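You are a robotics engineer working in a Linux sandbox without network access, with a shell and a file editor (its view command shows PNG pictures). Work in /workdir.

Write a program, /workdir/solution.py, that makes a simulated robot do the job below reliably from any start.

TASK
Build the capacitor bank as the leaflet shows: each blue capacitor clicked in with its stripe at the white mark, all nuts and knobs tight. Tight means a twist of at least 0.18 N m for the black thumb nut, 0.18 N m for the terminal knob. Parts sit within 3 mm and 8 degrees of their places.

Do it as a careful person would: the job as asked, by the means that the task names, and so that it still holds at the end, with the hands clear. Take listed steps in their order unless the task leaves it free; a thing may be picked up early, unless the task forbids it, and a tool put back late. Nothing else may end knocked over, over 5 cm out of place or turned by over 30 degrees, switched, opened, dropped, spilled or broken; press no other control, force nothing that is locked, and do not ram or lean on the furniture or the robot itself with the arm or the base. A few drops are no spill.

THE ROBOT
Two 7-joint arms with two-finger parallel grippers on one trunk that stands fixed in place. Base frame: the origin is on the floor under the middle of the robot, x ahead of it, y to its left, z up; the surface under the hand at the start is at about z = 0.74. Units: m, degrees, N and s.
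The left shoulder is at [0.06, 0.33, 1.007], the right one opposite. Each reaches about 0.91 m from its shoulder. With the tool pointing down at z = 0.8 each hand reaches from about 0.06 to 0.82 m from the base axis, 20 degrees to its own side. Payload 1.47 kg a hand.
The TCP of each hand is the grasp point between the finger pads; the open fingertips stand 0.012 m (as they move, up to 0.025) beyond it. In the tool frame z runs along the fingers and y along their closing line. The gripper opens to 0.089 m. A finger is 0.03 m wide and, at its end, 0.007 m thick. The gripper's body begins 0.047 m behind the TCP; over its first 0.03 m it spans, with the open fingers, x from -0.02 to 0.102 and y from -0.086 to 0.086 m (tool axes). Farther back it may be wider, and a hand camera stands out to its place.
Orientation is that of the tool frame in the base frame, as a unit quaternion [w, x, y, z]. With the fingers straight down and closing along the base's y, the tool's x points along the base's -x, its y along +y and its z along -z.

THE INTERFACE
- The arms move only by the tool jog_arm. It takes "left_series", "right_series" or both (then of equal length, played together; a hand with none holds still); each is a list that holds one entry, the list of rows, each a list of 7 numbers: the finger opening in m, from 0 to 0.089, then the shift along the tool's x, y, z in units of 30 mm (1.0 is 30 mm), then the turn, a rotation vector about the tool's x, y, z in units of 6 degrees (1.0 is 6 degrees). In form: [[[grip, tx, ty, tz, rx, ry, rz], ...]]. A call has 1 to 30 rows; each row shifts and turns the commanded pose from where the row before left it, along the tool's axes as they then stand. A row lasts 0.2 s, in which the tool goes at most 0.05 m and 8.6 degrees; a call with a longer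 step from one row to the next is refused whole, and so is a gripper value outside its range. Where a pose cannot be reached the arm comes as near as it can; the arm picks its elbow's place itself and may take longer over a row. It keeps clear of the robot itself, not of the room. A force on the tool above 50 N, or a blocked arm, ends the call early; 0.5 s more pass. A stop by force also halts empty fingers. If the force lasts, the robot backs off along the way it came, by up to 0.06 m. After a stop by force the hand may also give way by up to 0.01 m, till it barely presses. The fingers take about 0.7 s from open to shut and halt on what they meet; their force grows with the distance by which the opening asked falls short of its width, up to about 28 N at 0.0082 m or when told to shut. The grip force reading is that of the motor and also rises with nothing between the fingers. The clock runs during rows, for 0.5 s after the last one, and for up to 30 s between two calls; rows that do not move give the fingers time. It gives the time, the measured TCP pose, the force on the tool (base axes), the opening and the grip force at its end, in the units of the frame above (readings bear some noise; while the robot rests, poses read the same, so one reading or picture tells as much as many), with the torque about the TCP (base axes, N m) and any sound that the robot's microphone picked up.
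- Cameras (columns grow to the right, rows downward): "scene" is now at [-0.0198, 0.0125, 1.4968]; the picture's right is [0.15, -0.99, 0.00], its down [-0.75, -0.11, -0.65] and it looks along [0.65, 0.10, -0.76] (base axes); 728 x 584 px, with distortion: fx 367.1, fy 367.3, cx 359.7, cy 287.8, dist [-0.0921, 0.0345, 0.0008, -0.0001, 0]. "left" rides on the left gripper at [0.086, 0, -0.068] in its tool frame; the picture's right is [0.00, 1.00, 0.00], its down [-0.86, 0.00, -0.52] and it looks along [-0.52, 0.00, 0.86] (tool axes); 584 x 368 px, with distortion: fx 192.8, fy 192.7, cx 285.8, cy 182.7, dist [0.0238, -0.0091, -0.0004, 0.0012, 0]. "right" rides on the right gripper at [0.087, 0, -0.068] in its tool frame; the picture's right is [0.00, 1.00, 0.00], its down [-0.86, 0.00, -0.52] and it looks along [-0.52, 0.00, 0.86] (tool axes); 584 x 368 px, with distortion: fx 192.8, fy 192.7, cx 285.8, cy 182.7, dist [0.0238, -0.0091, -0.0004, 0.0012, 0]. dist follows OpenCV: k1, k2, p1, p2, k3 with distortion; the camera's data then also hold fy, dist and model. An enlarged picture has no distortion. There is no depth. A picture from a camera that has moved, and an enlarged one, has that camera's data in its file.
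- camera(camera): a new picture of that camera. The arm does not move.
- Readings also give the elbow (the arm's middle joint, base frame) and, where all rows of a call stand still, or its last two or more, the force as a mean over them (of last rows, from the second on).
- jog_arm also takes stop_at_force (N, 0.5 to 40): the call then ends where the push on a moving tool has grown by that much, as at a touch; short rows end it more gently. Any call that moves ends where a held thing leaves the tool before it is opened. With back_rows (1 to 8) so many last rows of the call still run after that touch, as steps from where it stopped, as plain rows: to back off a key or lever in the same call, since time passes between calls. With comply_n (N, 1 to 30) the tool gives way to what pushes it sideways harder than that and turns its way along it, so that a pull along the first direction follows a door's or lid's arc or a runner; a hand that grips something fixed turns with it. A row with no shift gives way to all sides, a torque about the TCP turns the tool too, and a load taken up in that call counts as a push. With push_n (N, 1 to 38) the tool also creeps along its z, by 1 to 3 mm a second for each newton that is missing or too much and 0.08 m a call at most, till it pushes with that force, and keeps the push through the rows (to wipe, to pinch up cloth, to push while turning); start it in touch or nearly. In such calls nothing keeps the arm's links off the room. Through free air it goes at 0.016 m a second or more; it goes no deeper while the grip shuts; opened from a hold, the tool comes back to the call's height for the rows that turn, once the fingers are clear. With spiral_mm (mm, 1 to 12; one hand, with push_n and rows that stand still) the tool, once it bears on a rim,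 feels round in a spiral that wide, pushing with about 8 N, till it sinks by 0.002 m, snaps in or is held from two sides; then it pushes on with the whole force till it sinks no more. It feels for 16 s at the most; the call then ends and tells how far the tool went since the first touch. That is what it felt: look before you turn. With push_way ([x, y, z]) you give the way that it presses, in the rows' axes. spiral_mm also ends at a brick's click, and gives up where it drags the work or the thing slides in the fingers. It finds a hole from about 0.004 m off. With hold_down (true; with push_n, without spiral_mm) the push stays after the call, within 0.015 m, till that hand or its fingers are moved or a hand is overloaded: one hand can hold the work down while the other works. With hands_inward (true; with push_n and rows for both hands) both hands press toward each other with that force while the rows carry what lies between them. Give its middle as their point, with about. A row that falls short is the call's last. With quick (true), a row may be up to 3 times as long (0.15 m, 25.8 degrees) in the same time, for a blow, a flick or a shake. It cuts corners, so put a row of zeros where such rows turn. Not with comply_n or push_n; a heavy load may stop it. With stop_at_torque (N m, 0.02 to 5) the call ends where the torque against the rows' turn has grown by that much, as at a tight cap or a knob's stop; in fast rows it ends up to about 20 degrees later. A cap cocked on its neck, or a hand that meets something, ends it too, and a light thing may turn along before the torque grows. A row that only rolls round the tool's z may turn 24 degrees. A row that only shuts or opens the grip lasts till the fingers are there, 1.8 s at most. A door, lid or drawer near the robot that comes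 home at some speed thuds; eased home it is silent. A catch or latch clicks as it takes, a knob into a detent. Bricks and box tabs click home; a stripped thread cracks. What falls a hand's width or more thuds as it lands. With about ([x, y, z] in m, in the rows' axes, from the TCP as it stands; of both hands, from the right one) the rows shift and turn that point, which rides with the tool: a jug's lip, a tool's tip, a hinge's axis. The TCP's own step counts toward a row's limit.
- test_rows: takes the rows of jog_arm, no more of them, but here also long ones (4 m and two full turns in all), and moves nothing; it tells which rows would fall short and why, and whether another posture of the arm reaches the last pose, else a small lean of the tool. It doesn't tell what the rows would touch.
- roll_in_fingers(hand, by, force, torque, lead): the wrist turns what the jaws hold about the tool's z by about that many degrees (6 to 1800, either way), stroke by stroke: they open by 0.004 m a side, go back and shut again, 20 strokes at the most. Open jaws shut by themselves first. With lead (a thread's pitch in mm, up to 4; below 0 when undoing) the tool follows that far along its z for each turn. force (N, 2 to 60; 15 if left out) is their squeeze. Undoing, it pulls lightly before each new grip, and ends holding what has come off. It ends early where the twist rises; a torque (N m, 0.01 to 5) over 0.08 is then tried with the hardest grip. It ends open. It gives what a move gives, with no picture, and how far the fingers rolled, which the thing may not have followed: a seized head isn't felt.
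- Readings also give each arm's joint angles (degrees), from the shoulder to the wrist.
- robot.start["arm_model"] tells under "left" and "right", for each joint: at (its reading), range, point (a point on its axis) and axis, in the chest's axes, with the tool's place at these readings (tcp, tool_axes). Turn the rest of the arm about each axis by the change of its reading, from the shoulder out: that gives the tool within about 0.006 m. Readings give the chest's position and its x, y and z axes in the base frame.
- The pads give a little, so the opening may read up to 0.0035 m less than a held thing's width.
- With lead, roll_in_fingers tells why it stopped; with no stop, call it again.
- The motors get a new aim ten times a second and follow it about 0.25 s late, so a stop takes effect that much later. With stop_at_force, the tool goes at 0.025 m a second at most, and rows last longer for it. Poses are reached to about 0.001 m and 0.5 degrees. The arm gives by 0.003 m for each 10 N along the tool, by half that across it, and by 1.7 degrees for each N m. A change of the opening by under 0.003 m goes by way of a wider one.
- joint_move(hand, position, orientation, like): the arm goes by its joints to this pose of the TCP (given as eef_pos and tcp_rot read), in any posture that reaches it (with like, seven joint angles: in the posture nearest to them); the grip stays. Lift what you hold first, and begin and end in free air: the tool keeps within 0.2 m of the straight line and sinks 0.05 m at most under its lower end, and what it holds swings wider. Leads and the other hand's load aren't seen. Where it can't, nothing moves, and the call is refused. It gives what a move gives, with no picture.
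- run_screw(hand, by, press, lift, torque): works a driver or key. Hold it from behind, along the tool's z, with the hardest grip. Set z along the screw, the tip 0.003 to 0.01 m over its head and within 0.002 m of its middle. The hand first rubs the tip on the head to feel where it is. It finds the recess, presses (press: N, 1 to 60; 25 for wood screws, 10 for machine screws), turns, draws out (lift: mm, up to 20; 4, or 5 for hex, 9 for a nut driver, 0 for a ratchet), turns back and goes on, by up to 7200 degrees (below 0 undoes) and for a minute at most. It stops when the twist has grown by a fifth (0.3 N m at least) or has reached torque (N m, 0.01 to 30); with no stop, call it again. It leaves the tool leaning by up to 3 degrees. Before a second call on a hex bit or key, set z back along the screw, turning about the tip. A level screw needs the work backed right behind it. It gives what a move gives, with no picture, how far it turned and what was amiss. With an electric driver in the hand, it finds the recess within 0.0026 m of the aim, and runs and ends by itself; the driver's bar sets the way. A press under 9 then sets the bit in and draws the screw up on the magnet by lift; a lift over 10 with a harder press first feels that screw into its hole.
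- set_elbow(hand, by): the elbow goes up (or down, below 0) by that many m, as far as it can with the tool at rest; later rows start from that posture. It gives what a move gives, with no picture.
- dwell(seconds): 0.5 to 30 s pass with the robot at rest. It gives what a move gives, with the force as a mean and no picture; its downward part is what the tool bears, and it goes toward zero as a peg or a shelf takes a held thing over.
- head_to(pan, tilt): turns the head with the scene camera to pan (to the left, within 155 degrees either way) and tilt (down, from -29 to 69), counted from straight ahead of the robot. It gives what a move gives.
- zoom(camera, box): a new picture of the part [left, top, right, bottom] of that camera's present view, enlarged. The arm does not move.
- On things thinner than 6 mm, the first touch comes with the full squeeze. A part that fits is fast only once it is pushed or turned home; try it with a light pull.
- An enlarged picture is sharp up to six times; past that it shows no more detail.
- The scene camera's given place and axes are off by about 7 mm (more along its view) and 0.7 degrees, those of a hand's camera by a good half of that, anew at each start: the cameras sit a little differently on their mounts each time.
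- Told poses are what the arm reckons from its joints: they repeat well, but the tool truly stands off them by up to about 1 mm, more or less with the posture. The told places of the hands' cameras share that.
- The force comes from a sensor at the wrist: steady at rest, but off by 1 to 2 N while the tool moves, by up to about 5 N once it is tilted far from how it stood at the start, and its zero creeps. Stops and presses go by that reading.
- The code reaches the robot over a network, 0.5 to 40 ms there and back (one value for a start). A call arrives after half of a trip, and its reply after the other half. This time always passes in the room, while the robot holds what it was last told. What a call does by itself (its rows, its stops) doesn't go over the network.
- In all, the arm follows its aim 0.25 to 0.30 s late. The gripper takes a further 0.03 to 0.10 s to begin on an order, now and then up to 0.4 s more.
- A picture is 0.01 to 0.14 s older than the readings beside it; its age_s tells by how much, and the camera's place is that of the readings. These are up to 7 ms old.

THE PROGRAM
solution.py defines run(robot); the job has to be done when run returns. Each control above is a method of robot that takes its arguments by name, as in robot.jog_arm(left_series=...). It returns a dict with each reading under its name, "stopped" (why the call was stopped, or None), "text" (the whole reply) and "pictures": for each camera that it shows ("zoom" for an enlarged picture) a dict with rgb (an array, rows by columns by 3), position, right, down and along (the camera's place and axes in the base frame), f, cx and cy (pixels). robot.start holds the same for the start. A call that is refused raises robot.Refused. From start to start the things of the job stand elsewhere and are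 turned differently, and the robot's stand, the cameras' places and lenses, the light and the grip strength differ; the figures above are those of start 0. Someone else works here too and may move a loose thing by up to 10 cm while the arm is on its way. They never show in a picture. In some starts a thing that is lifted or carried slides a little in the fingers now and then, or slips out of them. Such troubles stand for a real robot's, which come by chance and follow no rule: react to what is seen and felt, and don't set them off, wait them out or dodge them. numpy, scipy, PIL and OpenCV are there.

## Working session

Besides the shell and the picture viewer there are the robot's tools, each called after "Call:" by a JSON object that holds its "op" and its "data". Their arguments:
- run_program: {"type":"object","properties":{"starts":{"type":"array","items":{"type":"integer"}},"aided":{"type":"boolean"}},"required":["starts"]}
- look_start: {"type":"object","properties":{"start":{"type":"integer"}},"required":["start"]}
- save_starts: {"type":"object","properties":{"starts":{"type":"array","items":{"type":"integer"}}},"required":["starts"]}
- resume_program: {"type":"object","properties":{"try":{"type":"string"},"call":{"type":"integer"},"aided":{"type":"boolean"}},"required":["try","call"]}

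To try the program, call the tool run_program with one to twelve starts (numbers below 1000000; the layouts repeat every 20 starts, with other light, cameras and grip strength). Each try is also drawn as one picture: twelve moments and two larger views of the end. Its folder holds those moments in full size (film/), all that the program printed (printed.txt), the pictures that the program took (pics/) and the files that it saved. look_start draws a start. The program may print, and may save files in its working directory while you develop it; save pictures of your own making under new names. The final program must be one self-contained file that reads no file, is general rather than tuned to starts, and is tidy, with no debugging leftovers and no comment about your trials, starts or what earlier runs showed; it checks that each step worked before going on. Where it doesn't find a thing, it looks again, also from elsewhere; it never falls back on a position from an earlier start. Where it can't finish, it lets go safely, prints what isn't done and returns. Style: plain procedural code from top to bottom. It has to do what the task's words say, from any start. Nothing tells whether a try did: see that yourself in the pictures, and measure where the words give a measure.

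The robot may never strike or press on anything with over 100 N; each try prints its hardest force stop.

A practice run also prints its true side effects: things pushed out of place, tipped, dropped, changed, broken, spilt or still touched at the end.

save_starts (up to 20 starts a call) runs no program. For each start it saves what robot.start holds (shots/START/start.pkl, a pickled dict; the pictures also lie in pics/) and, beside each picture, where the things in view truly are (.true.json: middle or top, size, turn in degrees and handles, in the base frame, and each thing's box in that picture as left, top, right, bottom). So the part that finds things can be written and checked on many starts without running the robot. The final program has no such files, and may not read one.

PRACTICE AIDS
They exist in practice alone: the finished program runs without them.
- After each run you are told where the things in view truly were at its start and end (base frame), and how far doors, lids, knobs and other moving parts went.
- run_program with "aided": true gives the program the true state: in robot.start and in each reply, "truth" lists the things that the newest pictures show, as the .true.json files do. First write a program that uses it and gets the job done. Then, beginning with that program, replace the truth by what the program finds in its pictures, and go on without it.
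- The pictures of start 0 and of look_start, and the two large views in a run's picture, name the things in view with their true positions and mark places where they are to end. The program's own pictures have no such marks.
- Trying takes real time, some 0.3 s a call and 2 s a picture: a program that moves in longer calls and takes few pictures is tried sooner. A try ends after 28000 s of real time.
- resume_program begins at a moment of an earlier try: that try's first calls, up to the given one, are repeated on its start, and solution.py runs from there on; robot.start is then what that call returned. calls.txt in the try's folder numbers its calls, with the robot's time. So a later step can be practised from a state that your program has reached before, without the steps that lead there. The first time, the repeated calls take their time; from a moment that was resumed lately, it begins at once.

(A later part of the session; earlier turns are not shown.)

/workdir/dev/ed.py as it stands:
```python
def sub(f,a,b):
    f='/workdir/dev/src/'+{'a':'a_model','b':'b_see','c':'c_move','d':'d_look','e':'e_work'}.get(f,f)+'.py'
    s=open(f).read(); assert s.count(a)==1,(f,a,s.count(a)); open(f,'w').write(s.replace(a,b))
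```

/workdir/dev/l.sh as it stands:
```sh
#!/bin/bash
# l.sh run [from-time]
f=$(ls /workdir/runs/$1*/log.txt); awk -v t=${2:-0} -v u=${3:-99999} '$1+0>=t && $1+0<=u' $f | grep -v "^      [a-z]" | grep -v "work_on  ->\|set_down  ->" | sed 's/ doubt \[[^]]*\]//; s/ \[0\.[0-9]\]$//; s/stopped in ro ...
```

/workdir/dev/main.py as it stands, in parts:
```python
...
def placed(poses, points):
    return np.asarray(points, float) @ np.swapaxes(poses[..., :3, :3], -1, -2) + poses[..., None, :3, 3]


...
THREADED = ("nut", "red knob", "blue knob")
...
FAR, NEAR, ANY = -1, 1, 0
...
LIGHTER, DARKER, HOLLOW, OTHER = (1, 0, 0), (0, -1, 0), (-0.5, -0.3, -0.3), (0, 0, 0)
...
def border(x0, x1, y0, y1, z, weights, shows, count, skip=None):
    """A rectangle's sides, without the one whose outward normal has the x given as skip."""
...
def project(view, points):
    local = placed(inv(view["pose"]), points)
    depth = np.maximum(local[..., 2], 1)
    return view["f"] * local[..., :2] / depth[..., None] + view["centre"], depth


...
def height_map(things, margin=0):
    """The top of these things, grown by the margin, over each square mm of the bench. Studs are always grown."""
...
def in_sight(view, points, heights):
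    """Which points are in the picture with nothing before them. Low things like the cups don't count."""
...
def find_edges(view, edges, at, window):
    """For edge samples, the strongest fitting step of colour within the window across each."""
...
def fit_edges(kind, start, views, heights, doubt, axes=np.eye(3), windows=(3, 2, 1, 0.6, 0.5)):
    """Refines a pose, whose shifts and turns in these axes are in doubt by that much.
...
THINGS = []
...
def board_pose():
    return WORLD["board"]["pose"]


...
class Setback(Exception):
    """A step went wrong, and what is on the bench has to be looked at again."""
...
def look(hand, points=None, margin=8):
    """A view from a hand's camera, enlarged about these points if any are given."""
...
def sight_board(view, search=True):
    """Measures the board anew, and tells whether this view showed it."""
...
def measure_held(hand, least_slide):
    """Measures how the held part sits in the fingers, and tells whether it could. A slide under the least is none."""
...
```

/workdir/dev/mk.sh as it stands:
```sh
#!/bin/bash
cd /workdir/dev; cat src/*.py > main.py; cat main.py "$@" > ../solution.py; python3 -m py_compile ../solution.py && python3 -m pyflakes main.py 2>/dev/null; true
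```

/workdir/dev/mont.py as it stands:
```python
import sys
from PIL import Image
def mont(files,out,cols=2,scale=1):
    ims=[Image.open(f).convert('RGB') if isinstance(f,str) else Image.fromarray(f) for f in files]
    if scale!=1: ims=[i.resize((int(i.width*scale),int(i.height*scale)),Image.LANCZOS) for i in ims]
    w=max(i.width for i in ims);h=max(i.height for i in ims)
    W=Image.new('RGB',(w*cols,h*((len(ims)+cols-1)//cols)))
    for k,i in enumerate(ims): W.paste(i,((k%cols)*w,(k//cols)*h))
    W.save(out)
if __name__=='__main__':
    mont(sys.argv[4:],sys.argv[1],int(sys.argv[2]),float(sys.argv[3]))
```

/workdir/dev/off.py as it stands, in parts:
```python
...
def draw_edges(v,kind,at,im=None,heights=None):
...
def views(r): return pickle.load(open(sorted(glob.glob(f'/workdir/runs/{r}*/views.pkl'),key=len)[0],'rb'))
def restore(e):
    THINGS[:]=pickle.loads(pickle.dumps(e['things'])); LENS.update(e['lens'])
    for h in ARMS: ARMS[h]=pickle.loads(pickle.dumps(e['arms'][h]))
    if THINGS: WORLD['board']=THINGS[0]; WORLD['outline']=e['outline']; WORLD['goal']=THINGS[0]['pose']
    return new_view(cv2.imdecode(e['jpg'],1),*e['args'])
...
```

View /workdir/pics/a.png

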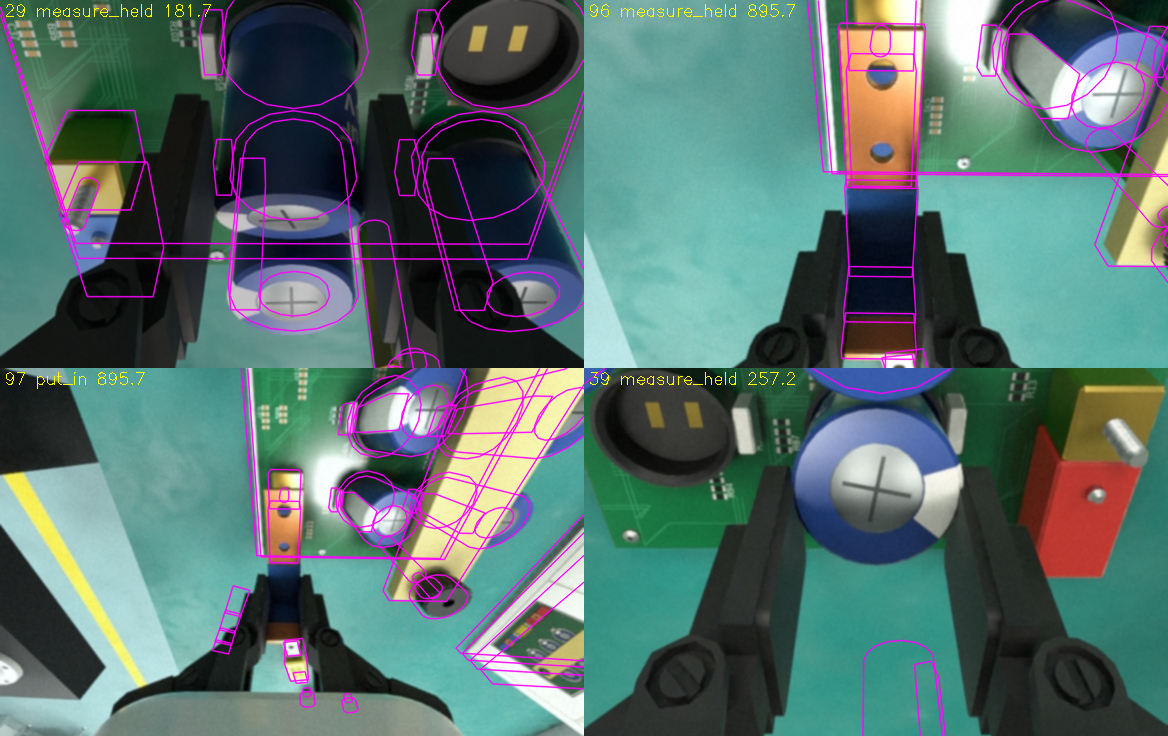

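Call:
{"op": "run_program", "data": {"starts": [130,131,132,133,134,135,136,137,138,139]}}

```text
start 130: the program ran to its end; ended at 1197 s after 432 calls; force stops 0; side effects: none; picture: runs/052_start130/film.png
truly, at the start (base frame, m): link board middle [0.521, 0.07, 0.781], turned -87.0 degrees; hold-down strap middle [0.337, 0.063, 0.745], turned -91.0 degrees; sleeved bus bar middle [0.685, 0.464, 0.757], turned -19.0 degrees; sleeved bus bar middle [0.612, -0.229, 0.757], turned 78.0 degrees; snubber capacitor middle [0.393, -0.274, 0.757], turned 151.0 degrees; link capacitor middle [0.618, 0.242, 0.765], turned -81.0 degrees; link capacitor middle [0.728, 0.277, 0.765], turned 158.0 degrees; link capacitor middle [0.633, 0.381, 0.765], turned 82.0 degrees; link capacitor middle [0.371, 0.26, 0.765], turned -166.0 degrees; link capacitor middle [0.556, 0.288, 0.765], turned -26.0 degrees; link capacitor middle [0.414, 0.428, 0.765], turned -106.0 degrees; black thumb nut middle [0.419, -0.107, 0.748], turned -123.0 degrees; terminal knob middle [0.553, -0.273, 0.751], turned 35.0 degrees; black thumb nut middle [0.559, -0.147, 0.748], turned 61.0 degrees; terminal knob middle [0.445, -0.413, 0.751], turned -2.0 degrees; leaflet middle [0.814, -0.016, 0.873], turned -107.0 degrees
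truly, at the end (base frame, m): link board middle [0.518, 0.067, 0.781], turned -86.0 degrees; hold-down strap middle [0.545, 0.069, 0.809], turned -86.0 degrees; sleeved bus bar middle [0.445, 0.135, 0.791], turned 94.0 degrees; sleeved bus bar middle [0.454, -0.01, 0.791], turned -86.0 degrees; snubber capacitor middle [0.45, 0.063, 0.772], turned -86.0 degrees; link capacitor middle [0.516, 0.015, 0.779], turned -86.0 degrees; link capacitor middle [0.575, 0.071, 0.779], turned -85.0 degrees; link capacitor middle [0.572, 0.123, 0.779], turned -85.0 degrees; link capacitor middle [0.513, 0.067, 0.779], turned -85.0 degrees; link capacitor middle [0.578, 0.019, 0.779], turned -85.0 degrees; link capacitor middle [0.51, 0.119, 0.779], turned -86.0 degrees; black thumb nut middle [0.538, 0.161, 0.822], turned -130.0 degrees; terminal knob middle [0.447, 0.106, 0.791], turned 48.0 degrees; black thumb nut middle [0.55, -0.023, 0.822], turned 43.0 degrees; terminal knob middle [0.453, 0.02, 0.791], turned 0.0 degrees
Setback: the fingers did not get the capacitor
Setback: the capacitor slipped out
The capacitor bank is built.
sim 1197.3 pics 114

start 131: the program ran to its end; ended at 1190 s after 417 calls; force stops 0; side effects: none; picture: runs/052_start131/film.png
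truly, at the start (base frame, m): link board middle [0.564, -0.004, 0.781], turned -93.0 degrees; hold-down strap middle [0.397, 0.071, 0.745], turned -97.0 degrees; sleeved bus bar middle [0.49, 0.2, 0.757], turned 63.0 degrees; sleeved bus bar middle [0.396, -0.277, 0.757], turned -4.0 degrees; snubber capacitor middle [0.536, -0.223, 0.757], turned 164.0 degrees; link capacitor middle [0.643, 0.176, 0.765], turned -95.0 degrees; link capacitor middle [0.616, 0.246, 0.765], turned 113.0 degrees; link capacitor middle [0.644, 0.326, 0.765], turned 95.0 degrees; link capacitor middle [0.583, 0.176, 0.765], turned -13.0 degrees; link capacitor middle [0.494, 0.353, 0.765], turned 61.0 degrees; link capacitor middle [0.571, 0.381, 0.765], turned -88.0 degrees; black thumb nut middle [0.698, -0.225, 0.748], turned 31.0 degrees; terminal knob middle [0.599, -0.317, 0.751], turned -16.0 degrees; black thumb nut middle [0.643, -0.233, 0.748], turned 177.0 degrees; terminal knob middle [0.512, -0.309, 0.751], turned -129.0 degrees
truly, at the end (base frame, m): link board middle [0.565, -0.006, 0.781], turned -93.0 degrees; hold-down strap middle [0.591, -0.008, 0.809], turned -93.0 degrees; sleeved bus bar middle [0.502, 0.069, 0.791], turned 87.0 degrees; sleeved bus bar middle [0.494, -0.075, 0.791], turned -92.0 degrees; snubber capacitor middle [0.498, -0.002, 0.772], turned -93.0 degrees; link capacitor middle [0.558, -0.058, 0.779], turned -93.0 degrees; link capacitor middle [0.622, -0.009, 0.779], turned -93.0 degrees; link capacitor middle [0.56, -0.006, 0.779], turned -93.0 degrees; link capacitor middle [0.62, -0.061, 0.779], turned -94.0 degrees; link capacitor middle [0.625, 0.043, 0.779], turned -93.0 degrees; link capacitor middle [0.563, 0.046, 0.779], turned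 -93.0 degrees; black thumb nut middle [0.587, -0.099, 0.822], turned 23.0 degrees; terminal knob middle [0.5, 0.04, 0.791], turned 3.0 degrees; black thumb nut middle [0.596, 0.084, 0.822], turned -177.0 degrees; terminal knob middle [0.495, -0.046, 0.791], turned -113.0 degrees
Setback: the strap slipped out
Setback: the snubber slipped out
The capacitor bank is built.
sim 1189.6 pics 110

start 132: the program ran to its end; ended at 1305 s after 480 calls; force stops 0; side effects: none; picture: runs/052_start132/film.png
truly, at the start (base frame, m): link board middle [0.649, -0.008, 0.781], turned -93.0 degrees; hold-down strap middle [0.49, 0.042, 0.745], turned -88.0 degrees; sleeved bus bar middle [0.603, 0.198, 0.757], turned 80.0 degrees; sleeved bus bar middle [0.578, -0.392, 0.757], turned 36.0 degrees; snubber capacitor middle [0.525, -0.241, 0.757], turned 71.0 degrees; link capacitor middle [0.793, 0.13, 0.765], turned 91.0 degrees; link capacitor middle [0.763, 0.216, 0.765], turned -114.0 degrees; link capacitor middle [0.701, 0.372, 0.765], turned -168.0 degrees; link capacitor middle [0.677, 0.162, 0.765], turned -126.0 degrees; link capacitor middle [0.543, 0.192, 0.765], turned 87.0 degrees; link capacitor middle [0.561, 0.311, 0.765], turned -169.0 degrees; black thumb nut middle [0.819, -0.201, 0.748], turned -122.0 degrees; terminal knob middle [0.87, -0.283, 0.751], turned 146.0 degrees; black thumb nut middle [0.653, -0.229, 0.748], turned -46.0 degrees; terminal knob middle [0.595, -0.267, 0.751], turned 60.0 degrees
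truly, at the end (base frame, m): link board middle [0.571, -0.009, 0.781], turned -93.0 degrees; hold-down strap middle [0.597, -0.009, 0.809], turned -93.0 degrees; sleeved bus bar middle [0.508, 0.067, 0.791], turned 87.0 degrees; sleeved bus bar middle [0.499, -0.078, 0.791], turned -93.0 degrees; snubber capacitor middle [0.503, -0.004, 0.772], turned -93.0 degrees; link capacitor middle [0.569, 0.044, 0.779], turned -94.0 degrees; link capacitor middle [0.631, 0.04, 0.779], turned -93.0 degrees; link capacitor middle [0.628, -0.012, 0.779], turned -92.0 degrees; link capacitor middle [0.563, -0.06, 0.779], turned -93.0 degrees; link capacitor middle [0.625, -0.064, 0.779], turned -93.0 degrees; link capacitor middle [0.566, -0.008, 0.779], turned -94.0 degrees; black thumb nut middle [0.592, -0.102, 0.822], turned -147.0 degrees; terminal knob middle [0.505, 0.038, 0.791], turned 161.0 degrees; black thumb nut middle [0.602, 0.082, 0.822], turned -49.0 degrees; terminal knob middle [0.501, -0.048, 0.791], turned 49.0 degrees
The capacitor bank is built.
sim 1304.5 pics 116

start 133: the program ran to its end; ended at 1374 s after 540 calls; force stops 0; side effects: none; picture: runs/052_start133/film.png
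truly, at the start (base frame, m): link board middle [0.628, 0.108, 0.781], turned -88.0 degrees; hold-down strap middle [0.441, 0.108, 0.745], turned -84.0 degrees; sleeved bus bar middle [0.462, 0.289, 0.757], turned -93.0 degrees; sleeved bus bar middle [0.552, -0.14, 0.757], turned 65.0 degrees; snubber capacitor middle [0.637, -0.058, 0.757], turned 166.0 degrees; link capacitor middle [0.675, 0.304, 0.765], turned -82.0 degrees; link capacitor middle [0.797, 0.322, 0.765], turned -164.0 degrees; link capacitor middle [0.606, 0.487, 0.765], turned 113.0 degrees; link capacitor middle [0.606, 0.264, 0.765], turned -168.0 degrees; link capacitor middle [0.522, 0.276, 0.765], turned -77.0 degrees; link capacitor middle [0.587, 0.346, 0.765], turned 17.0 degrees; black thumb nut middle [0.774, -0.126, 0.748], turned -117.0 degrees; terminal knob middle [0.673, -0.273, 0.751], turned 7.0 degrees; black thumb nut middle [0.625, -0.14, 0.748], turned 35.0 degrees; terminal knob middle [0.631, -0.192, 0.751], turned 119.0 degrees
truly, at the end (base frame, m): link board middle [0.623, 0.096, 0.781], turned -87.0 degrees; hold-down strap middle [0.65, 0.096, 0.809], turned -88.0 degrees; sleeved bus bar middle [0.552, 0.165, 0.791], turned 92.0 degrees; sleeved bus bar middle [0.559, 0.02, 0.791], turned -87.0 degrees; snubber capacitor middle [0.555, 0.092, 0.772], turned -87.0 degrees; link capacitor middle [0.618, 0.095, 0.779], turned -88.0 degrees; link capacitor middle [0.678, 0.15, 0.779], turned -87.0 degrees; link capacitor middle [0.616, 0.147, 0.779], turned -87.0 degrees; link capacitor middle [0.682, 0.046, 0.779], turned -87.0 degrees; link capacitor middle [0.621, 0.044, 0.779], turned -88.0 degrees; link capacitor middle [0.68, 0.098, 0.779], turned -87.0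 degrees; black thumb nut middle [0.653, 0.005, 0.822], turned -165.0 degrees; terminal knob middle [0.553, 0.136, 0.791], turned 35.0 degrees; black thumb nut middle [0.645, 0.189, 0.822], turned 46.0 degrees; terminal knob middle [0.557, 0.05, 0.791], turned 121.0 degrees
Setback: the capacitor sits badly in the fingers
Setback: the red knob slipped out
The capacitor bank is built.
sim 1373.7 pics 127

start 134: the program ran to its end; ended at 1335 s after 545 calls; force stops 0; side effects: none; picture: runs/052_start134/film.png
truly, at the start (base frame, m): link board middle [0.406, 0.172, 0.781], turned 92.0 degrees; hold-down strap middle [0.258, 0.105, 0.745], turned -88.0 degrees; sleeved bus bar middle [0.342, 0.466, 0.757], turned -171.0 degrees; sleeved bus bar middle [0.295, -0.112, 0.757], turned -10.0 degrees; snubber capacitor middle [0.462, -0.041, 0.757], turned 120.0 degrees; link capacitor middle [0.437, 0.415, 0.765], turned 120.0 degrees; link capacitor middle [0.712, 0.429, 0.765], turned 13.0 degrees; link capacitor middle [0.627, 0.548, 0.765], turned 53.0 degrees; link capacitor middle [0.315, 0.332, 0.765], turned -85.0 degrees; link capacitor middle [0.422, 0.489, 0.765], turned 161.0 degrees; link capacitor middle [0.551, 0.514, 0.765], turned 63.0 degrees; black thumb nut middle [0.539, 0.016, 0.748], turned 101.0 degrees; terminal knob middle [0.454, -0.259, 0.751], turned -120.0 degrees; black thumb nut middle [0.441, -0.176, 0.748], turned 46.0 degrees; terminal knob middle [0.375, -0.057, 0.751], turned -121.0 degrees; leaflet middle [0.693, 0.145, 0.873], turned -97.0 degrees
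truly, at the end (base frame, m): link board middle [0.405, 0.168, 0.781], turned 91.0 degrees; hold-down strap middle [0.379, 0.166, 0.809], turned -89.0 degrees; sleeved bus bar middle [0.474, 0.097, 0.791], turned -90.0 degrees; sleeved bus bar middle [0.472, 0.242, 0.791], turned 91.0 degrees; snubber capacitor middle [0.472, 0.17, 0.772], turned 91.0 degrees; link capacitor middle [0.411, 0.116, 0.779], turned 92.0 degrees; link capacitor middle [0.409, 0.22, 0.779], turned 91.0 degrees; link capacitor middle [0.41, 0.168, 0.779], turned 91.0 degrees; link capacitor middle [0.349, 0.115, 0.779], turned 92.0 degrees; link capacitor middle [0.348, 0.167, 0.779], turned 91.0 degrees; link capacitor middle [0.347, 0.219, 0.779], turned 91.0 degrees; black thumb nut middle [0.38, 0.075, 0.822], turned 79.0 degrees; terminal knob middle [0.473, 0.126, 0.791], turned -123.0 degrees; black thumb nut middle [0.377, 0.259, 0.822], turned 62.0 degrees; terminal knob middle [0.472, 0.212, 0.791], turned -146.0 degrees; bay fan middle [0.405, -0.918, 0.78], turned 86.0 degrees
Setback: the snubber slipped out
Setback: the board is not where it was
Setback: the board is not where it was
The capacitor bank is built.
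sim 1335.1 pics 136

start 135: the program ran to its end; ended at 1149 s after 440 calls; force stops 0; side effects: none; picture: runs/052_start135/film.png
truly, at the start (base frame, m): link board middle [0.583, 0.055, 0.781], turned -90.0 degrees; hold-down strap middle [0.412, -0.033, 0.745], turned -101.0 degrees; sleeved bus bar middle [0.449, 0.362, 0.757], turned -103.0 degrees; sleeved bus bar middle [0.477, -0.23, 0.757], turned -8.0 degrees; snubber capacitor middle [0.541, -0.137, 0.757], turned -70.0 degrees; link capacitor middle [0.673, 0.272, 0.765], turned -101.0 degrees; link capacitor middle [0.627, 0.366, 0.765], turned 148.0 degrees; link capacitor middle [0.693, 0.517, 0.765], turned -32.0 degrees; link capacitor middle [0.462, 0.237, 0.765], turned -93.0 degrees; link capacitor middle [0.525, 0.313, 0.765], turned -39.0 degrees; link capacitor middle [0.591, 0.281, 0.765], turned -158.0 degrees; black thumb nut middle [0.733, -0.129, 0.748], turned 135.0 degrees; terminal knob middle [0.631, -0.285, 0.751], turned -57.0 degrees; black thumb nut middle [0.755, -0.222, 0.748], turned -43.0 degrees; terminal knob middle [0.61, -0.231, 0.751], turned 158.0 degrees
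truly, at the end (base frame, m): link board middle [0.584, 0.054, 0.781], turned -91.0 degrees; hold-down strap middle [0.611, 0.053, 0.809], turned -90.0 degrees; sleeved bus bar middle [0.517, 0.128, 0.791], turned 90.0 degrees; sleeved bus bar middle [0.515, -0.018, 0.791], turned -91.0 degrees; snubber capacitor middle [0.516, 0.054, 0.772], turned -91.0 degrees; link capacitor middle [0.641, 0.001, 0.779], turned -91.0 degrees; link capacitor middle [0.58, 0.106, 0.779], turned -88.0 degrees; link capacitor middle [0.642, 0.105, 0.779], turned -91.0 degrees; link capacitor middle [0.579, 0.002, 0.779], turned -90.0 degrees; link capacitor middle [0.579, 0.054, 0.779], turned -90.0 degrees; link capacitor middle [0.641, 0.053, 0.779], turned -90.0 degrees; black thumb nut middle [0.611, 0.146, 0.822], turned 92.0 degrees; terminal knob middle [0.517, 0.098, 0.791], turned -58.0 degrees; black thumb nut middle [0.61, -0.038, 0.822], turned -67.0 degrees; terminal knob middle [0.516, 0.012, 0.791], turned 172.0 degrees
Setback: the red knob slipped out
The capacitor bank is built.
sim 1148.7 pics 110

start 136: the program ran to its end; ended at 1505 s after 627 calls; force stops 0; side effects: none; picture: runs/052_start136/film.png
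truly, at the start (base frame, m): link board middle [0.718, -0.073, 0.781], turned 109.0 degrees; hold-down strap middle [0.535, 0.115, 0.745], turned 96.0 degrees; sleeved bus bar middle [0.546, 0.295, 0.757], turned -168.0 degrees; sleeved bus bar middle [0.543, -0.369, 0.757], turned -54.0 degrees; snubber capacitor middle [0.739, -0.274, 0.757], turned -142.0 degrees; link capacitor middle [0.652, 0.192, 0.765], turned -78.0 degrees; link capacitor middle [0.765, 0.252, 0.765], turned -61.0 degrees; link capacitor middle [0.902, 0.317, 0.765], turned -178.0 degrees; link capacitor middle [0.713, 0.123, 0.765], turned -153.0 degrees; link capacitor middle [0.765, 0.323, 0.765], turned -43.0 degrees; link capacitor middle [0.671, 0.38, 0.765], turned 43.0 degrees; black thumb nut middle [0.836, -0.261, 0.748], turned -63.0 degrees; terminal knob middle [0.655, -0.496, 0.751], turned -157.0 degrees; black thumb nut middle [0.87, -0.327, 0.748], turned -176.0 degrees; terminal knob middle [0.665, -0.361, 0.751], turned 129.0 degrees
truly, at the end (base frame, m): link board middle [0.634, -0.116, 0.781], turned 110.0 degrees; hold-down strap middle [0.609, -0.124, 0.809], turned 110.0 degrees; sleeved bus bar middle [0.723, -0.161, 0.791], turned -70.0 degrees; sleeved bus bar middle [0.673, -0.025, 0.791], turned 110.0 degrees; snubber capacitor middle [0.699, -0.093, 0.772], turned 110.0 degrees; link capacitor middle [0.656, -0.163, 0.779], turned 110.0 degrees; link capacitor middle [0.562, -0.086, 0.779], turned 111.0 degrees; link capacitor middle [0.621, -0.065, 0.779], turned 111.0 degrees; link capacitor middle [0.598, -0.184, 0.779], turned 111.0 degrees; link capacitor middle [0.638, -0.114, 0.779], turned 110.0 degrees; link capacitor middle [0.58, -0.135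, 0.779], turned 110.0 degrees; black thumb nut middle [0.641, -0.211, 0.822], turned -84.0 degrees; terminal knob middle [0.712, -0.133, 0.791], turned -145.0 degrees; black thumb nut middle [0.578, -0.038, 0.822], turned 154.0 degrees; terminal knob middle [0.683, -0.052, 0.791], turned 126.0 degrees
Setback: the capacitor sits badly in the fingers
Setback: the fingers did not get the nut
Setback: the red bar slipped out
The capacitor bank is built.
sim 1505.1 pics 143

start 137: the program ran to its end; ended at 1174 s after 445 calls; force stops 0; side effects: none; picture: runs/052_start137/film.png
truly, at the start (base frame, m): link board middle [0.601, -0.021, 0.781], turned -95.0 degrees; hold-down strap middle [0.45, 0.047, 0.745], turned -87.0 degrees; sleeved bus bar middle [0.531, 0.279, 0.757], turned 114.0 degrees; sleeved bus bar middle [0.547, -0.366, 0.757], turned 10.0 degrees; snubber capacitor middle [0.585, -0.238, 0.757], turned -127.0 degrees; link capacitor middle [0.667, 0.158, 0.765], turned -105.0 degrees; link capacitor middle [0.683, 0.285, 0.765], turned -126.0 degrees; link capacitor middle [0.658, 0.453, 0.765], turned 83.0 degrees; link capacitor middle [0.579, 0.176, 0.765], turned -81.0 degrees; link capacitor middle [0.599, 0.266, 0.765], turned -83.0 degrees; link capacitor middle [0.615, 0.333, 0.765], turned 39.0 degrees; black thumb nut middle [0.772, -0.187, 0.748], turned -94.0 degrees; terminal knob middle [0.742, -0.294, 0.751], turned 25.0 degrees; black thumb nut middle [0.842, -0.207, 0.748], turned -114.0 degrees; terminal knob middle [0.666, -0.32, 0.751], turned 164.0 degrees; leaflet middle [0.849, 0.118, 0.873], turned -86.0 degrees
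truly, at the end (base frame, m): link board middle [0.564, -0.022, 0.781], turned -95.0 degrees; hold-down strap middle [0.591, -0.024, 0.809], turned -95.0 degrees; sleeved bus bar middle [0.503, 0.056, 0.791], turned 85.0 degrees; sleeved bus bar middle [0.491, -0.088, 0.791], turned -95.0 degrees; snubber capacitor middle [0.496, -0.017, 0.772], turned -95.0 degrees; link capacitor middle [0.616, -0.079, 0.779], turned -95.0 degrees; link capacitor middle [0.621, -0.027, 0.779], turned -95.0 degrees; link capacitor middle [0.626, 0.025, 0.779], turned -95.0 degrees; link capacitor middle [0.555, -0.074, 0.779], turned -94.0 degrees; link capacitor middle [0.559, -0.022, 0.779], turned -95.0 degrees; link capacitor middle [0.564, 0.03, 0.779], turned -95.0 degrees; black thumb nut middle [0.598, 0.067, 0.822], turned -105.0 degrees; terminal knob middle [0.5, 0.027, 0.791], turned 35.0 degrees; black thumb nut middle [0.582, -0.116, 0.822], turned -118.0 degrees; terminal knob middle [0.493, -0.059, 0.791], turned 156.0 degrees
The capacitor bank is built.
sim 1174.3 pics 110

start 138: the program ran to its end; ended at 1227 s after 452 calls; force stops 0; side effects: none; picture: runs/052_start138/film.png
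truly, at the start (base frame, m): link board middle [0.634, 0.05, 0.781], turned -90.0 degrees; hold-down strap middle [0.482, 0.013, 0.745], turned -84.0 degrees; sleeved bus bar middle [0.826, 0.374, 0.757], turned -110.0 degrees; sleeved bus bar middle [0.633, -0.154, 0.757], turned -94.0 degrees; snubber capacitor middle [0.485, -0.23, 0.757], turned 84.0 degrees; link capacitor middle [0.673, 0.239, 0.765], turned -51.0 degrees; link capacitor middle [0.725, 0.308, 0.765], turned 161.0 degrees; link capacitor middle [0.515, 0.496, 0.765], turned 9.0 degrees; link capacitor middle [0.495, 0.22, 0.765], turned 25.0 degrees; link capacitor middle [0.609, 0.288, 0.765], turned -66.0 degrees; link capacitor middle [0.526, 0.375, 0.765], turned 90.0 degrees; black thumb nut middle [0.707, -0.122, 0.748], turned -64.0 degrees; terminal knob middle [0.759, -0.323, 0.751], turned 146.0 degrees; black thumb nut middle [0.697, -0.299, 0.748], turned -172.0 degrees; terminal knob middle [0.685, -0.355, 0.751], turned 112.0 degrees
truly, at the end (base frame, m): link board middle [0.617, 0.07, 0.781], turned -91.0 degrees; hold-down strap middle [0.643, 0.07, 0.809], turned -91.0 degrees; sleeved bus bar middle [0.551, 0.144, 0.791], turned 89.0 degrees; sleeved bus bar middle [0.548, -0.002, 0.791], turned -91.0 degrees; snubber capacitor middle [0.549, 0.072, 0.772], turned -91.0 degrees; link capacitor middle [0.673, 0.018, 0.779], turned -90.0 degrees; link capacitor middle [0.612, 0.07, 0.779], turned -91.0 degrees; link capacitor middle [0.613, 0.122, 0.779], turned -91.0 degrees; link capacitor middle [0.611, 0.018, 0.779], turned -91.0 degrees; link capacitor middle [0.674, 0.07, 0.779], turned -91.0 degrees; link capacitor middle [0.675, 0.122, 0.779], turned -90.0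 degrees; black thumb nut middle [0.645, 0.162, 0.822], turned -90.0 degrees; terminal knob middle [0.55, 0.114, 0.791], turned 173.0 degrees; black thumb nut middle [0.642, -0.022, 0.822], turned 164.0 degrees; terminal knob middle [0.549, 0.028, 0.791], turned 129.0 degrees
Setback: the capacitor slipped out
The capacitor bank is built.
sim 1226.7 pics 114

start 139: the program ran to its end; ended at 1334 s after 515 calls; force stops 0; side effects: none; picture: runs/052_start139/film.png
truly, at the start (base frame, m): link board middle [0.709, -0.109, 0.781], turned -94.0 degrees; hold-down strap middle [0.485, -0.307, 0.745], turned -94.0 degrees; sleeved bus bar middle [0.508, -0.052, 0.757], turned -48.0 degrees; sleeved bus bar middle [0.564, -0.308, 0.757], turned 92.0 degrees; snubber capacitor middle [0.678, -0.369, 0.757], turned -87.0 degrees; link capacitor middle [0.695, 0.077, 0.765], turned -174.0 degrees; link capacitor middle [0.775, 0.207, 0.765], turned 74.0 degrees; link capacitor middle [0.811, 0.315, 0.765], turned 43.0 degrees; link capacitor middle [0.75, 0.074, 0.765], turned 14.0 degrees; link capacitor middle [0.518, 0.081, 0.765], turned 147.0 degrees; link capacitor middle [0.548, 0.197, 0.765], turned 116.0 degrees; black thumb nut middle [0.748, -0.298, 0.748], turned 72.0 degrees; terminal knob middle [0.702, -0.516, 0.751], turned 155.0 degrees; black thumb nut middle [0.747, -0.355, 0.748], turned 90.0 degrees; terminal knob middle [0.56, -0.425, 0.751], turned 176.0 degrees
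truly, at the end (base frame, m): link board middle [0.651, -0.149, 0.781], turned -94.0 degrees; hold-down strap middle [0.677, -0.15, 0.809], turned -94.0 degrees; sleeved bus bar middle [0.589, -0.071, 0.791], turned 86.0 degrees; sleeved bus bar middle [0.578, -0.217, 0.791], turned -94.0 degrees; snubber capacitor middle [0.584, -0.143, 0.772], turned -94.0 degrees; link capacitor middle [0.646, -0.148, 0.779], turned -94.0 degrees; link capacitor middle [0.708, -0.153, 0.779], turned -94.0 degrees; link capacitor middle [0.65, -0.096, 0.779], turned -93.0 degrees; link capacitor middle [0.704, -0.205, 0.779], turned -94.0 degrees; link capacitor middle [0.642, -0.2, 0.779], turned -94.0 degrees; link capacitor middle [0.712, -0.101, 0.779], turned -94.0 degrees; black thumb nut middle [0.684, -0.059, 0.822], turned 76.0 degrees; terminal knob middle [0.586, -0.101, 0.791], turned 144.0 degrees; black thumb nut middle [0.67, -0.242, 0.822], turned 84.0 degrees; terminal knob middle [0.58, -0.187, 0.791], turned 161.0 degrees
The capacitor bank is built.
sim 1334.1 pics 121
```

```bash
cd /workdir/dev; for s in 133 134 136; do echo == $s; ./l.sh 052_start$s | grep -v "test_rows\|joint_move\|home_in" | grep -B3 -A2 "SETBACK the board\|SETBACK.*badly" | cut -c1-125; done; ./l.sh 052_start134 | grep calibrate | cut -c1-160
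```

```text
== 133
  112.7 # 14    jog F5 at (607.2,264.4,35.9|12.7,179.8) F=[-0.2, 0, 0.4] w=48.8 
  113.9 # 14 take left capacitor(607.1,264.8,0|-167.4,0) (0,0,36.3|180,180) 35 14 -> None w=34.7
  119.7 # 15 measure_held left 2 -> False [-0, 0.1, 36.9, -0.2, -0.3, -179.9]best 0.26 [1.0]
  121.4 # 15 SETBACK the capacitor sits badly in the fingers
  121.4 # 15 > set_down left (500,-75,36.9|111.9,179.8)
  128.2 # 15    jog F3 at (501.2,-74.2,63.7|111.9,179.6) F=[0, -0.1, 0.1] w=34.4 touch
== 134
 1090.9 #116 measure_held right 1 -> True [-1, 0.9, 30.5, -0.4, -0.7, -40.0]best 0.67
 1092.0 #117 measure_held right 1 -> True [-0.4, 0.4, 32.1, -0.4, -0.7, -40.0]best 0.69
 1092.0 #118 sight_board view -> False (406.7,169.2,0|91.9,0)share 0.67
 1092.0 #118 SETBACK the board is not where it was
 1092.0 #118 > set_down right (450,-25,32.1|31.6,179.7)
 1100.1 #118    jog F3 at (450.5,-24.5,32.5|31.5,179.6) F=[0.3, -0.2, -0.2] w=25.7 
--
 1131.8 #126    jog_arm {'push_n': 8, 'spiral_mm': 3} at (470.4,211.1,77.9|51.6,177.5) F=[0.1, -0.2, 0.7] w=25.7 it sank and 
 1132.7 #127 measure_held right 0 -> True [-0.9, 0.8, 31, -0.8, -2, -39.9]best 0.75
 1132.7 #128 sight_board view -> False (405.7,168.2,0|91.5,0)share 0.54
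 1132.7 #128 SETBACK the board is not where it was
 1132.7 #128 > set_down right (450,-25,31|31.6,177.5)
 1141.2 #128    jog F3 at (450.5,-25,32.7|31.5,177.4) F=[0, -0.1, 0.8] w=25.2 touch
== 136
  444.1 # 57    jog F5 at (731.6,275.6,36.3|-1.5,179.9) F=[0.5, 0, 0.6] w=49.0 
  445.7 # 57 take left capacitor(731.6,275.7,0|178.5,0) (0,0,36.3|180,180) 35 14 -> None w=34.9
  450.3 # 58 measure_held left 2 -> False [0, -0, 36.7, 0.2, 0, -180.0]best 0.28 [1.0]
  452.1 # 58 SETBACK the capacitor sits badly in the fingers
  452.1 # 58 > set_down left (650,100,36.7|-50.2,179.9)
  457.3 # 58    jog F3 at (650.4,100.3,57.7|-50.1,179.9) F=[0.5, 0, 1.0] w=34.9 touch
   81.0 #  9 calibrate  -> None {'left': [4.2, -1.21, 0.07, -0.22, -0.28, 0.42], 'right': [-2.24, 2.64, 6.85, -0.21, 0.15, 0.15]}(407.3,171.5,0|91.8,0) [1.7]
```

```bash
cd /workdir/dev; ./l.sh 052_start134 1070 1175 | grep -v "test_rows\|joint_move" | cut -c1-150; python3 - <<'E'
from off import *
ims=[]
for r,i in (('052_start133',15),('052_start136',58),('049_start111',40),('052_start134',117),('052_start134',118),('052_start134',128)):
    V=views(r); v=restore(V[i-1]); im=draw_edges(v,'board',board_pose(),None,height_map(THINGS)) if i in(118,128) else np.clip(v['rgb'],0,255).astype(np.uint8)
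    cv2.putText(im,f"{r} {i}",(4,16),0,0.55,(255,255,0),1); ims.append(im)
mont(ims,'/workdir/pics/a.png',3,0.85)
E
```

```text
 1074.2 #110 sight_board view -> True (407.1,170.7,0|91.7,0)share 0.63
 1074.2 #111 measure_seated right red knob(475.3,129.7,39|-58.3,0) -> [0.65, 0.01, 2.1, 0.15, 0.35, -0.0] best 0.79
 1074.2 #111 > work_on blue knob (43,-67,39|0,0)
 1077.2 #112 sight_board view False -> True (406.6,171.1,0|91.7,0)share 0.45
 1077.2 #113 inspect right blue knob(373.6,-57.3,0|75.6,0) 26.14 -> True  share 0.62
 1081.1 #113    jog F5 at (373.4,-57.4,32.7|35.5,179.8) F=[0, -0.1, 0.3] w=39.9 
 1082.3 #113 take right blue knob(373.6,-57.3,0|75.6,0) (0,0,32.4|-40,180) 26 14 -> None w=25.7
 1086.2 #114 measure_held right 1 -> True [-0.6, 0.6, 30.5, -0.3, -0.4, -40.0]best 0.69
 1086.2 #115 sight_board view -> True (406.7,169.2,0|91.9,0)share 0.79
 1087.5 #115    home_in off [0, 0.0] miss [-0.06, -0.26, -0.19]
 1088.7 #115    jog F4 at (471.9,213.5,77.5|51.6,179.7) F=[0.3, 0.3, 0.2] w=25.7 touch
 1090.9 #115    jog_arm {'push_n': 4} at (471.8,213.5,77.5|51.6,179.7) F=[-1.1, -1.1, 3.0] w=25.7 
 1090.9 #116 measure_held right 1 -> True [-1, 0.9, 30.5, -0.4, -0.7, -40.0]best 0.67
 1092.0 #117 measure_held right 1 -> True [-0.4, 0.4, 32.1, -0.4, -0.7, -40.0]best 0.69
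 1092.0 #118 sight_board view -> False (406.7,169.2,0|91.9,0)share 0.67
 1092.0 #118 SETBACK the board is not where it was
 1092.0 #118 > set_down right (450,-25,32.1|31.6,179.7)
 1100.1 #118    jog F3 at (450.5,-24.5,32.5|31.5,179.6) F=[0.3, -0.2, -0.2] w=25.7 
 1102.2 #118    jog_arm {'push_n': 3} at (450.7,-24.6,32.5|31.5,179.6) F=[-0.4, -0.6, 2.5] w=25.7 
 1105.8 #118 > work_on blue knob (43,-67,39|0,0)
 1107.1 #119 sight_board view False -> True (405,170.1,0|91.8,0)share 0.65
 1107.1 #120 inspect right blue knob(451.1,-24.4,0|68.5,0) 31.49 -> True  share 0.64
 1111.0 #120    jog F5 at (451,-24.7,32.8|28.6,179.9) F=[0.1, -0.3, 0.2] w=39.6 
 1112.2 #120 take right blue knob(451.1,-24.4,0|68.5,0) (0,0,32.4|-40,180) 26 14 -> None w=26.0
 1115.3 #121 measure_held right 1 -> True [-0.5, 0.5, 30.9, -0.2, -0.5, -40.0]best 0.75
 1115.3 #122 sight_board view -> True (406.2,168.8,0|91.7,0)share 0.64
 1116.5 #122    home_in off [0, 0.0] miss [-0.03, 0.19, -0.63]
 1117.8 #122    jog F4 at (471.5,213,77.8|52,179.5) F=[0.2, -0.2, 0.1] w=26.0 touch
 1120.0 #122    jog_arm {'push_n': 4} at (471.6,213,77.8|52,179.4) F=[-0.7, -1.8, 3.3] w=26.0 
 1120.0 #123 measure_held right 1 -> True [-0.5, 0.4, 30.9, -0.4, -0.9, -40.0]best 0.74
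 1120.9 #124 measure_held right 1 -> True [-0.4, 0.4, 30.9, -0.5, -1.2, -40.0]best 0.68
 1120.9 #125 sight_board view -> True (405.7,168.2,0|91.5,0)share 0.76
 1122.8 #125    home_in off [0.28, 0.25] miss [-0.12, -0.15, 2.27]
 1124.0 #125    jog F4 at (471.4,212.7,77.8|51.4,178.8) F=[0, -0.1, 0.0] w=25.7 touch
 1126.2 #125    jog_arm {'push_n': 4} at (471.4,212.7,77.8|51.4,178.7) F=[-1.3, -2.1, 3.2] w=25.7 
 1126.2 #126 measure_held right 1 -> True [-1.2, 1.1, 30.8, -0.7, -1.9, -40.0]best 0.72
 1131.8 #126    jog_arm {'push_n': 8, 'spiral_mm': 3} at (470.4,211.1,77.9|51.6,177.5) F=[0.1, -0.2, 0.7] w=25.7 it sank and bears again, or is held f
 1132.7 #127 measure_held right 0 -> True [-0.9, 0.8, 31, -0.8, -2, -39.9]best 0.75
 1132.7 #128 sight_board view -> False (405.7,168.2,0|91.5,0)share 0.54
 1132.7 #128 SETBACK the board is not where it was
 1132.7 #128 > set_down right (450,-25,31|31.6,177.5)
 1141.2 #128    jog F3 at (450.5,-25,32.7|31.5,177.4) F=[0, -0.1, 0.8] w=25.2 touch
 1143.4 #128    jog_arm {'push_n': 3} at (450.6,-24.9,32.7|31.5,177.5) F=[-0.4, -0.5, 2.8] w=25.2 
 1146.1 #128 > work_on blue knob (43,-67,39|0,0)
 1147.3 #129 sight_board view False -> True (404.2,168.7,0|91.5,0)share 0.64
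 1147.3 #130 inspect right blue knob(451.1,-24.1,0|78.7,0) 31.42 -> True  share 0.60
 1151.8 #130    jog F5 at (451.3,-24.2,32.1|38.4,179.9) F=[0.2, 0, 0.0] w=39.9 
 1152.7 #130 take right blue knob(451.1,-24.1,0|78.7,0) (0,0,32.4|-40,180) 26 14 -> None w=25.7
 1156.1 #131 measure_held right 1 -> True [-0.3, 0.3, 29.8, -0.4, -1.2, -40.1]best 0.68
 1156.1 #132 sight_board view -> True (404.9,167.8,0|91.5,0)share 0.90
 1158.0 #132    home_in off [-0.1, 0.4] miss [-0.1, 0.1, -0.16]
 1159.3 #132    jog F4 at (470.9,212.1,76.6|51.4,178.7) F=[0.5, -0.4, 0.1] w=25.2 touch
 1161.5 #132    jog_arm {'push_n': 4} at (470.9,212.1,76.6|51.3,178.9) F=[-1.7, -4.2, 3.5] w=25.2 
 1161.5 #132 put_in right (43,-67,45|0,0) -> None under 46.8
```

View /workdir/pics/a.png

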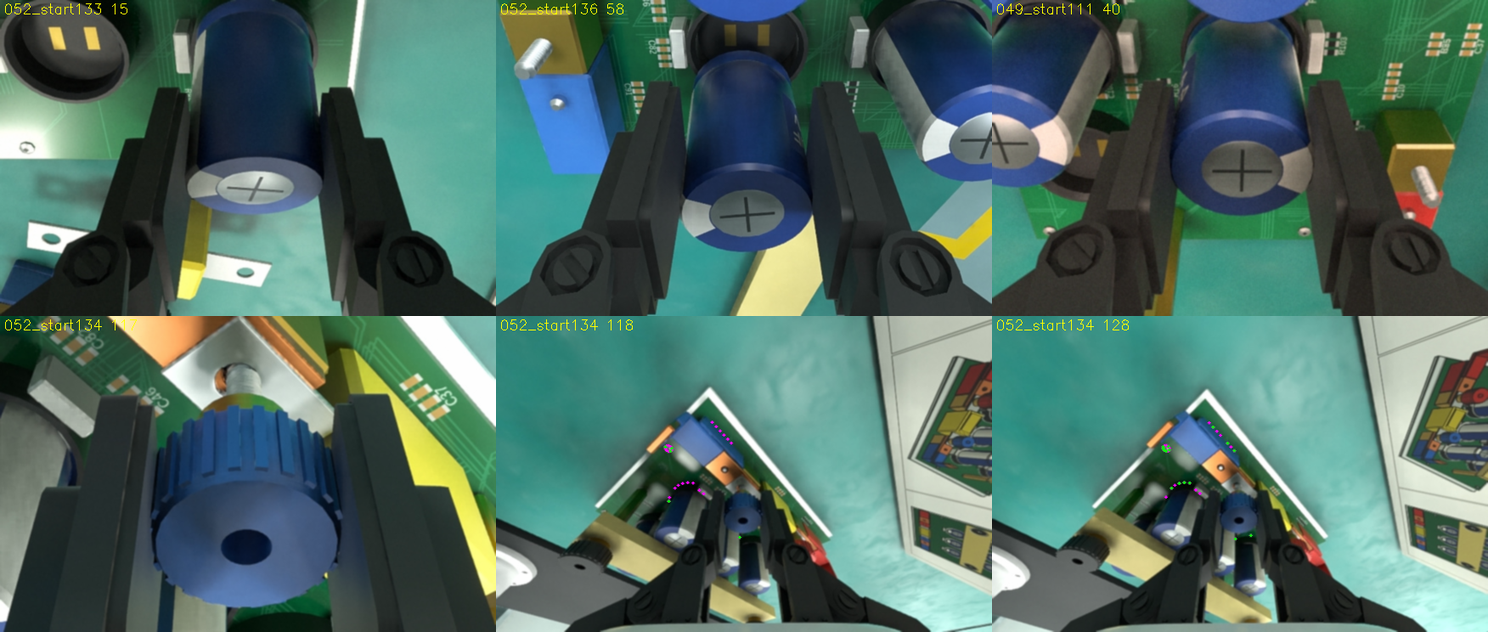

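```bash
cd /workdir/dev; cat > t29.py <<'E'
from off import *
C={'pcb far':border(-110,110,-90,90,14,(0,0,-1),FAR,16),'tray far':border(-116,116,-96,96,3,LIGHTER,FAR,16),'tray near':border(-116,116,-96,96,0,LIGHTER,NEAR,16)}
R={k:[] for k in C}
for run in sys.argv[1:]:
    V=views(run)
    for i,e in enumerate(V):
        if e['tag'] not in ('put_in','check_seated'): continue
        v=restore(e); H=height_map(THINGS)
        at,s,d=fit_edges('board',board_pose(),[v],H,(4,4,2,.3,.3,1.5),windows=(3,2,1,.6,.5))
        if s<0.6 or d[:2].max()>0.25: continue
        for k,E in C.items():
            E=np.array(E,float); P=placed(at,E[:,:3]); O=E[:,3:6]@at[:3,:3].T; ray=v['pose'][:3,3]-P
            ok=((ray*O).sum(1)*E[:,9]>=0)&in_sight(v,P,H)
            for r,p,o,ry in zip(E[ok],P[ok],O[ok],ray[ok]):
                q,t,a=find_edges(v,r[None],at,1.5)
                if len(q):
                    u=project(v,[p,p+o])[0]; off=((t-u[0])@a[0])[0]/((u[1]-u[0])@a[0])
                else: off=np.nan
                R[k].append((r[3],r[4],-(ry@o)/ry[2],off))
for k,r in R.items():
    r=np.array(r); print(k,len(r))
    for n in ((1,0),(-1,0),(0,1),(0,-1)):
        line=f'  {n}'
        for lo,hi in ((0,.25),(.25,.5),(.5,1),(1,3)):
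            m=(r[:,0]==n[0])&(r[:,1]==n[1])&(abs(r[:,2])>=lo)&(abs(r[:,2])<hi); o=r[m,3]
            line+=f" | n{m.sum():4d} med {np.nanmedian(o):5.2f} in {np.mean(abs(o-np.nanmedian(o))<.5):.2f}" if m.sum()>10 and np.isfinite(o).any() else ' |'+' '*24
        print(line)
E
python3 t29.py 052_start13{0,1,2,3,4,5,6} 051_start12{4,6,7} 2>&1 | grep -v Warn
```

```text
pcb far 3341
  (1, 0) | n 367 med  0.83 in 0.39 | n  17 med  0.65 in 0.47 | n 126 med  0.82 in 0.31 | n 117 med  0.97 in 0.44
  (-1, 0) | n 171 med  0.87 in 0.28 | n  15 med  0.53 in 0.60 | n 263 med  1.13 in 0.32 | n 250 med  0.98 in 0.43
  (0, 1) | n 570 med  2.00 in 0.10 | n 197 med  1.50 in 0.27 | n 296 med  1.56 in 0.07 |                        
  (0, -1) | n  69 med -0.07 in 0.81 | n 377 med -0.41 in 0.85 | n 372 med  0.01 in 0.67 | n 134 med -0.31 in 0.73
tray far 3342
  (1, 0) | n 350 med  0.15 in 0.74 | n  29 med  0.73 in 0.90 | n 148 med -0.39 in 0.01 | n 103 med  3.61 in 0.01
  (-1, 0) | n 132 med  0.01 in 0.78 | n  17 med  0.70 in 0.65 | n 337 med  0.08 in 0.04 | n 167 med  3.69 in 0.02
  (0, 1) | n 546 med  1.08 in 0.35 | n 223 med  1.41 in 0.13 | n 358 med  3.48 in 0.08 |                        
  (0, -1) | n  67 med -0.98 in 0.36 | n 377 med  0.87 in 0.55 | n 370 med -0.37 in 0.02 | n 118 med  0.14 in 0.14
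tray near 400
  (1, 0) | n 256 med -0.40 in 0.54 |                         |                         |                        
  (-1, 0) | n 128 med -0.41 in 0.53 |                         |                         |                        
  (0, 1) | n  16 med -0.09 in 0.62 |                         |                         |                        
  (0, -1) |                         |                         |                         |                        
```

```bash
cd /workdir/dev; cat > e_.py <<'E'
from ed import sub
sub('d','''def measure_held(hand, least_slide):
    """Measures how the held part sits in the fingers, and tells whether it could. A slide under the least is none."""''','''def measure_held(hand, literally=False):
    """Measures how the held part sits in the fingers, and tells whether it could.

    The camera is unsure of depth, so a small slide counts only if it is to be taken literally.
    """''')
sub('d','''    if abs(slide) < least_slide:''','''    if not literally and -3 < slide < (1 if kind in THREADED else 2):''')
sub('e','''    least_slide = 1 if kind in THREADED else 2
''','')
sub('e','measure_held(hand, least_slide * (attempt != 2))','measure_held(hand, literally=attempt == 2)')
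sub('e','''            measure_held(hand, least_slide)
''','''            measure_held(hand)
''')
sub('e','''        if not sight_board(look(hand)):
            raise Setback("the board is not where it was")
        goal =''','''        if not sight_board(look(hand)) and not attempt:
            raise Setback("the board is not where it was")
        goal =''')
E
PYTHONPATH=. python3 e_.py; ./mk.sh; python3 lint.py; python3 - <<'E'
import glob,re,numpy as np
# how far below "rest + slack" the underside was judged at success, and the attempts that were needed
U={}; A={}
for f in sorted(glob.glob('/workdir/runs/05[12]*/log.txt')):
    n=0
    for l in open(f):
        if ' take ' in l: n=0; kind=re.search(r'take \w+ ([a-z ]+)\(',l)[1].split()[-1]
        if 'home_in' in l: n+=1
        m=re.search(r'put_in .* under ([\d.]+)',l)
        if m: U.setdefault(kind,[]).append(float(m[1])); A.setdefault(kind,[]).append(n)
for k in U: print(k,len(U[k]),np.percentile(U[k],[0,10,50,90,100]).round(1),np.bincount(A[k]))
E
```

```text
unused ['run']
long 0 lines 2151
capacitor 120 [12.1 13.1 13.7 14.1 15.1] [  0 117   3]
strap 20 [63.8 63.9 64.2 64.4 64.6] [ 0 20]
nut 40 [79.1 79.5 80.  81.  81.1] [ 0 38  2]
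bar 40 [28.7 33.2 33.6 34.  34.2] [ 0 37  3]
snubber 20 [14.5 14.6 14.7 15.  16.1] [ 0 18  2]
knob 40 [44.2 44.8 45.4 46.3 46.8] [ 0 39  1]
```

```bash
cd /workdir/dev; cp src/*.py bak/v6/; cat inject.py; ./mk.sh harness.py inject.py
```

```text
# ================= drop injection =================
_RNG=None; _IN={}
_P={'capacitor':0.25,'strap':0.5,'nut':0.55,'red bar':0.5,'blue bar':0.5,'snubber':0.5,'red knob':0.55,'blue knob':0.55}
_take0=take
def take(hand,thing,*a):
    global _RNG
    if _RNG is None: _RNG=np.random.default_rng(int(abs(WORLD['robot'].start['left_eef_pos'][0])*1e4)+_SEED)
    _take0(hand,thing,*a); _IN.clear(); k=('drops',len(open_steps()))
    if _RNG.random()<_P[thing['kind']]*(0.4 if _STAT.get(k) else 1): _IN[hand]=int(_RNG.integers(2,22))
_call1=call
def call(control,**a):
    h='left' if 'left_series' in a else 'right'
    if control!='jog_arm' or h not in _IN or not ARMS[h]['held']: return _call1(control,**a)
    rows=a[h+'_series'][0]; k=_IN[h]
    if k>=len(rows) or len(a)>1:
        _IN[h]=max(0,k-len(rows)); return _call1(control,**a)
    del _IN[h]; w=min(0.089,(ARMS[h]['held']['width']+8)/1000); s=('drops',len(open_steps())); _STAT[s]=1
    rows=rows[:k]+[[w,*r[1:]] for r in rows[k:k+2]]
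    _call1(control,**{h+'_series':[rows]}); ARMS[h]['grip']=w*1000
    _log(f"INJECTED DROP {ARMS[h]['held']['kind']} at {_p(told(h))} over board {over_board(told(h)[:3,3])}")
    return dict(WORLD['readings'],stopped='the held thing left the tool')
_SEED=1
```

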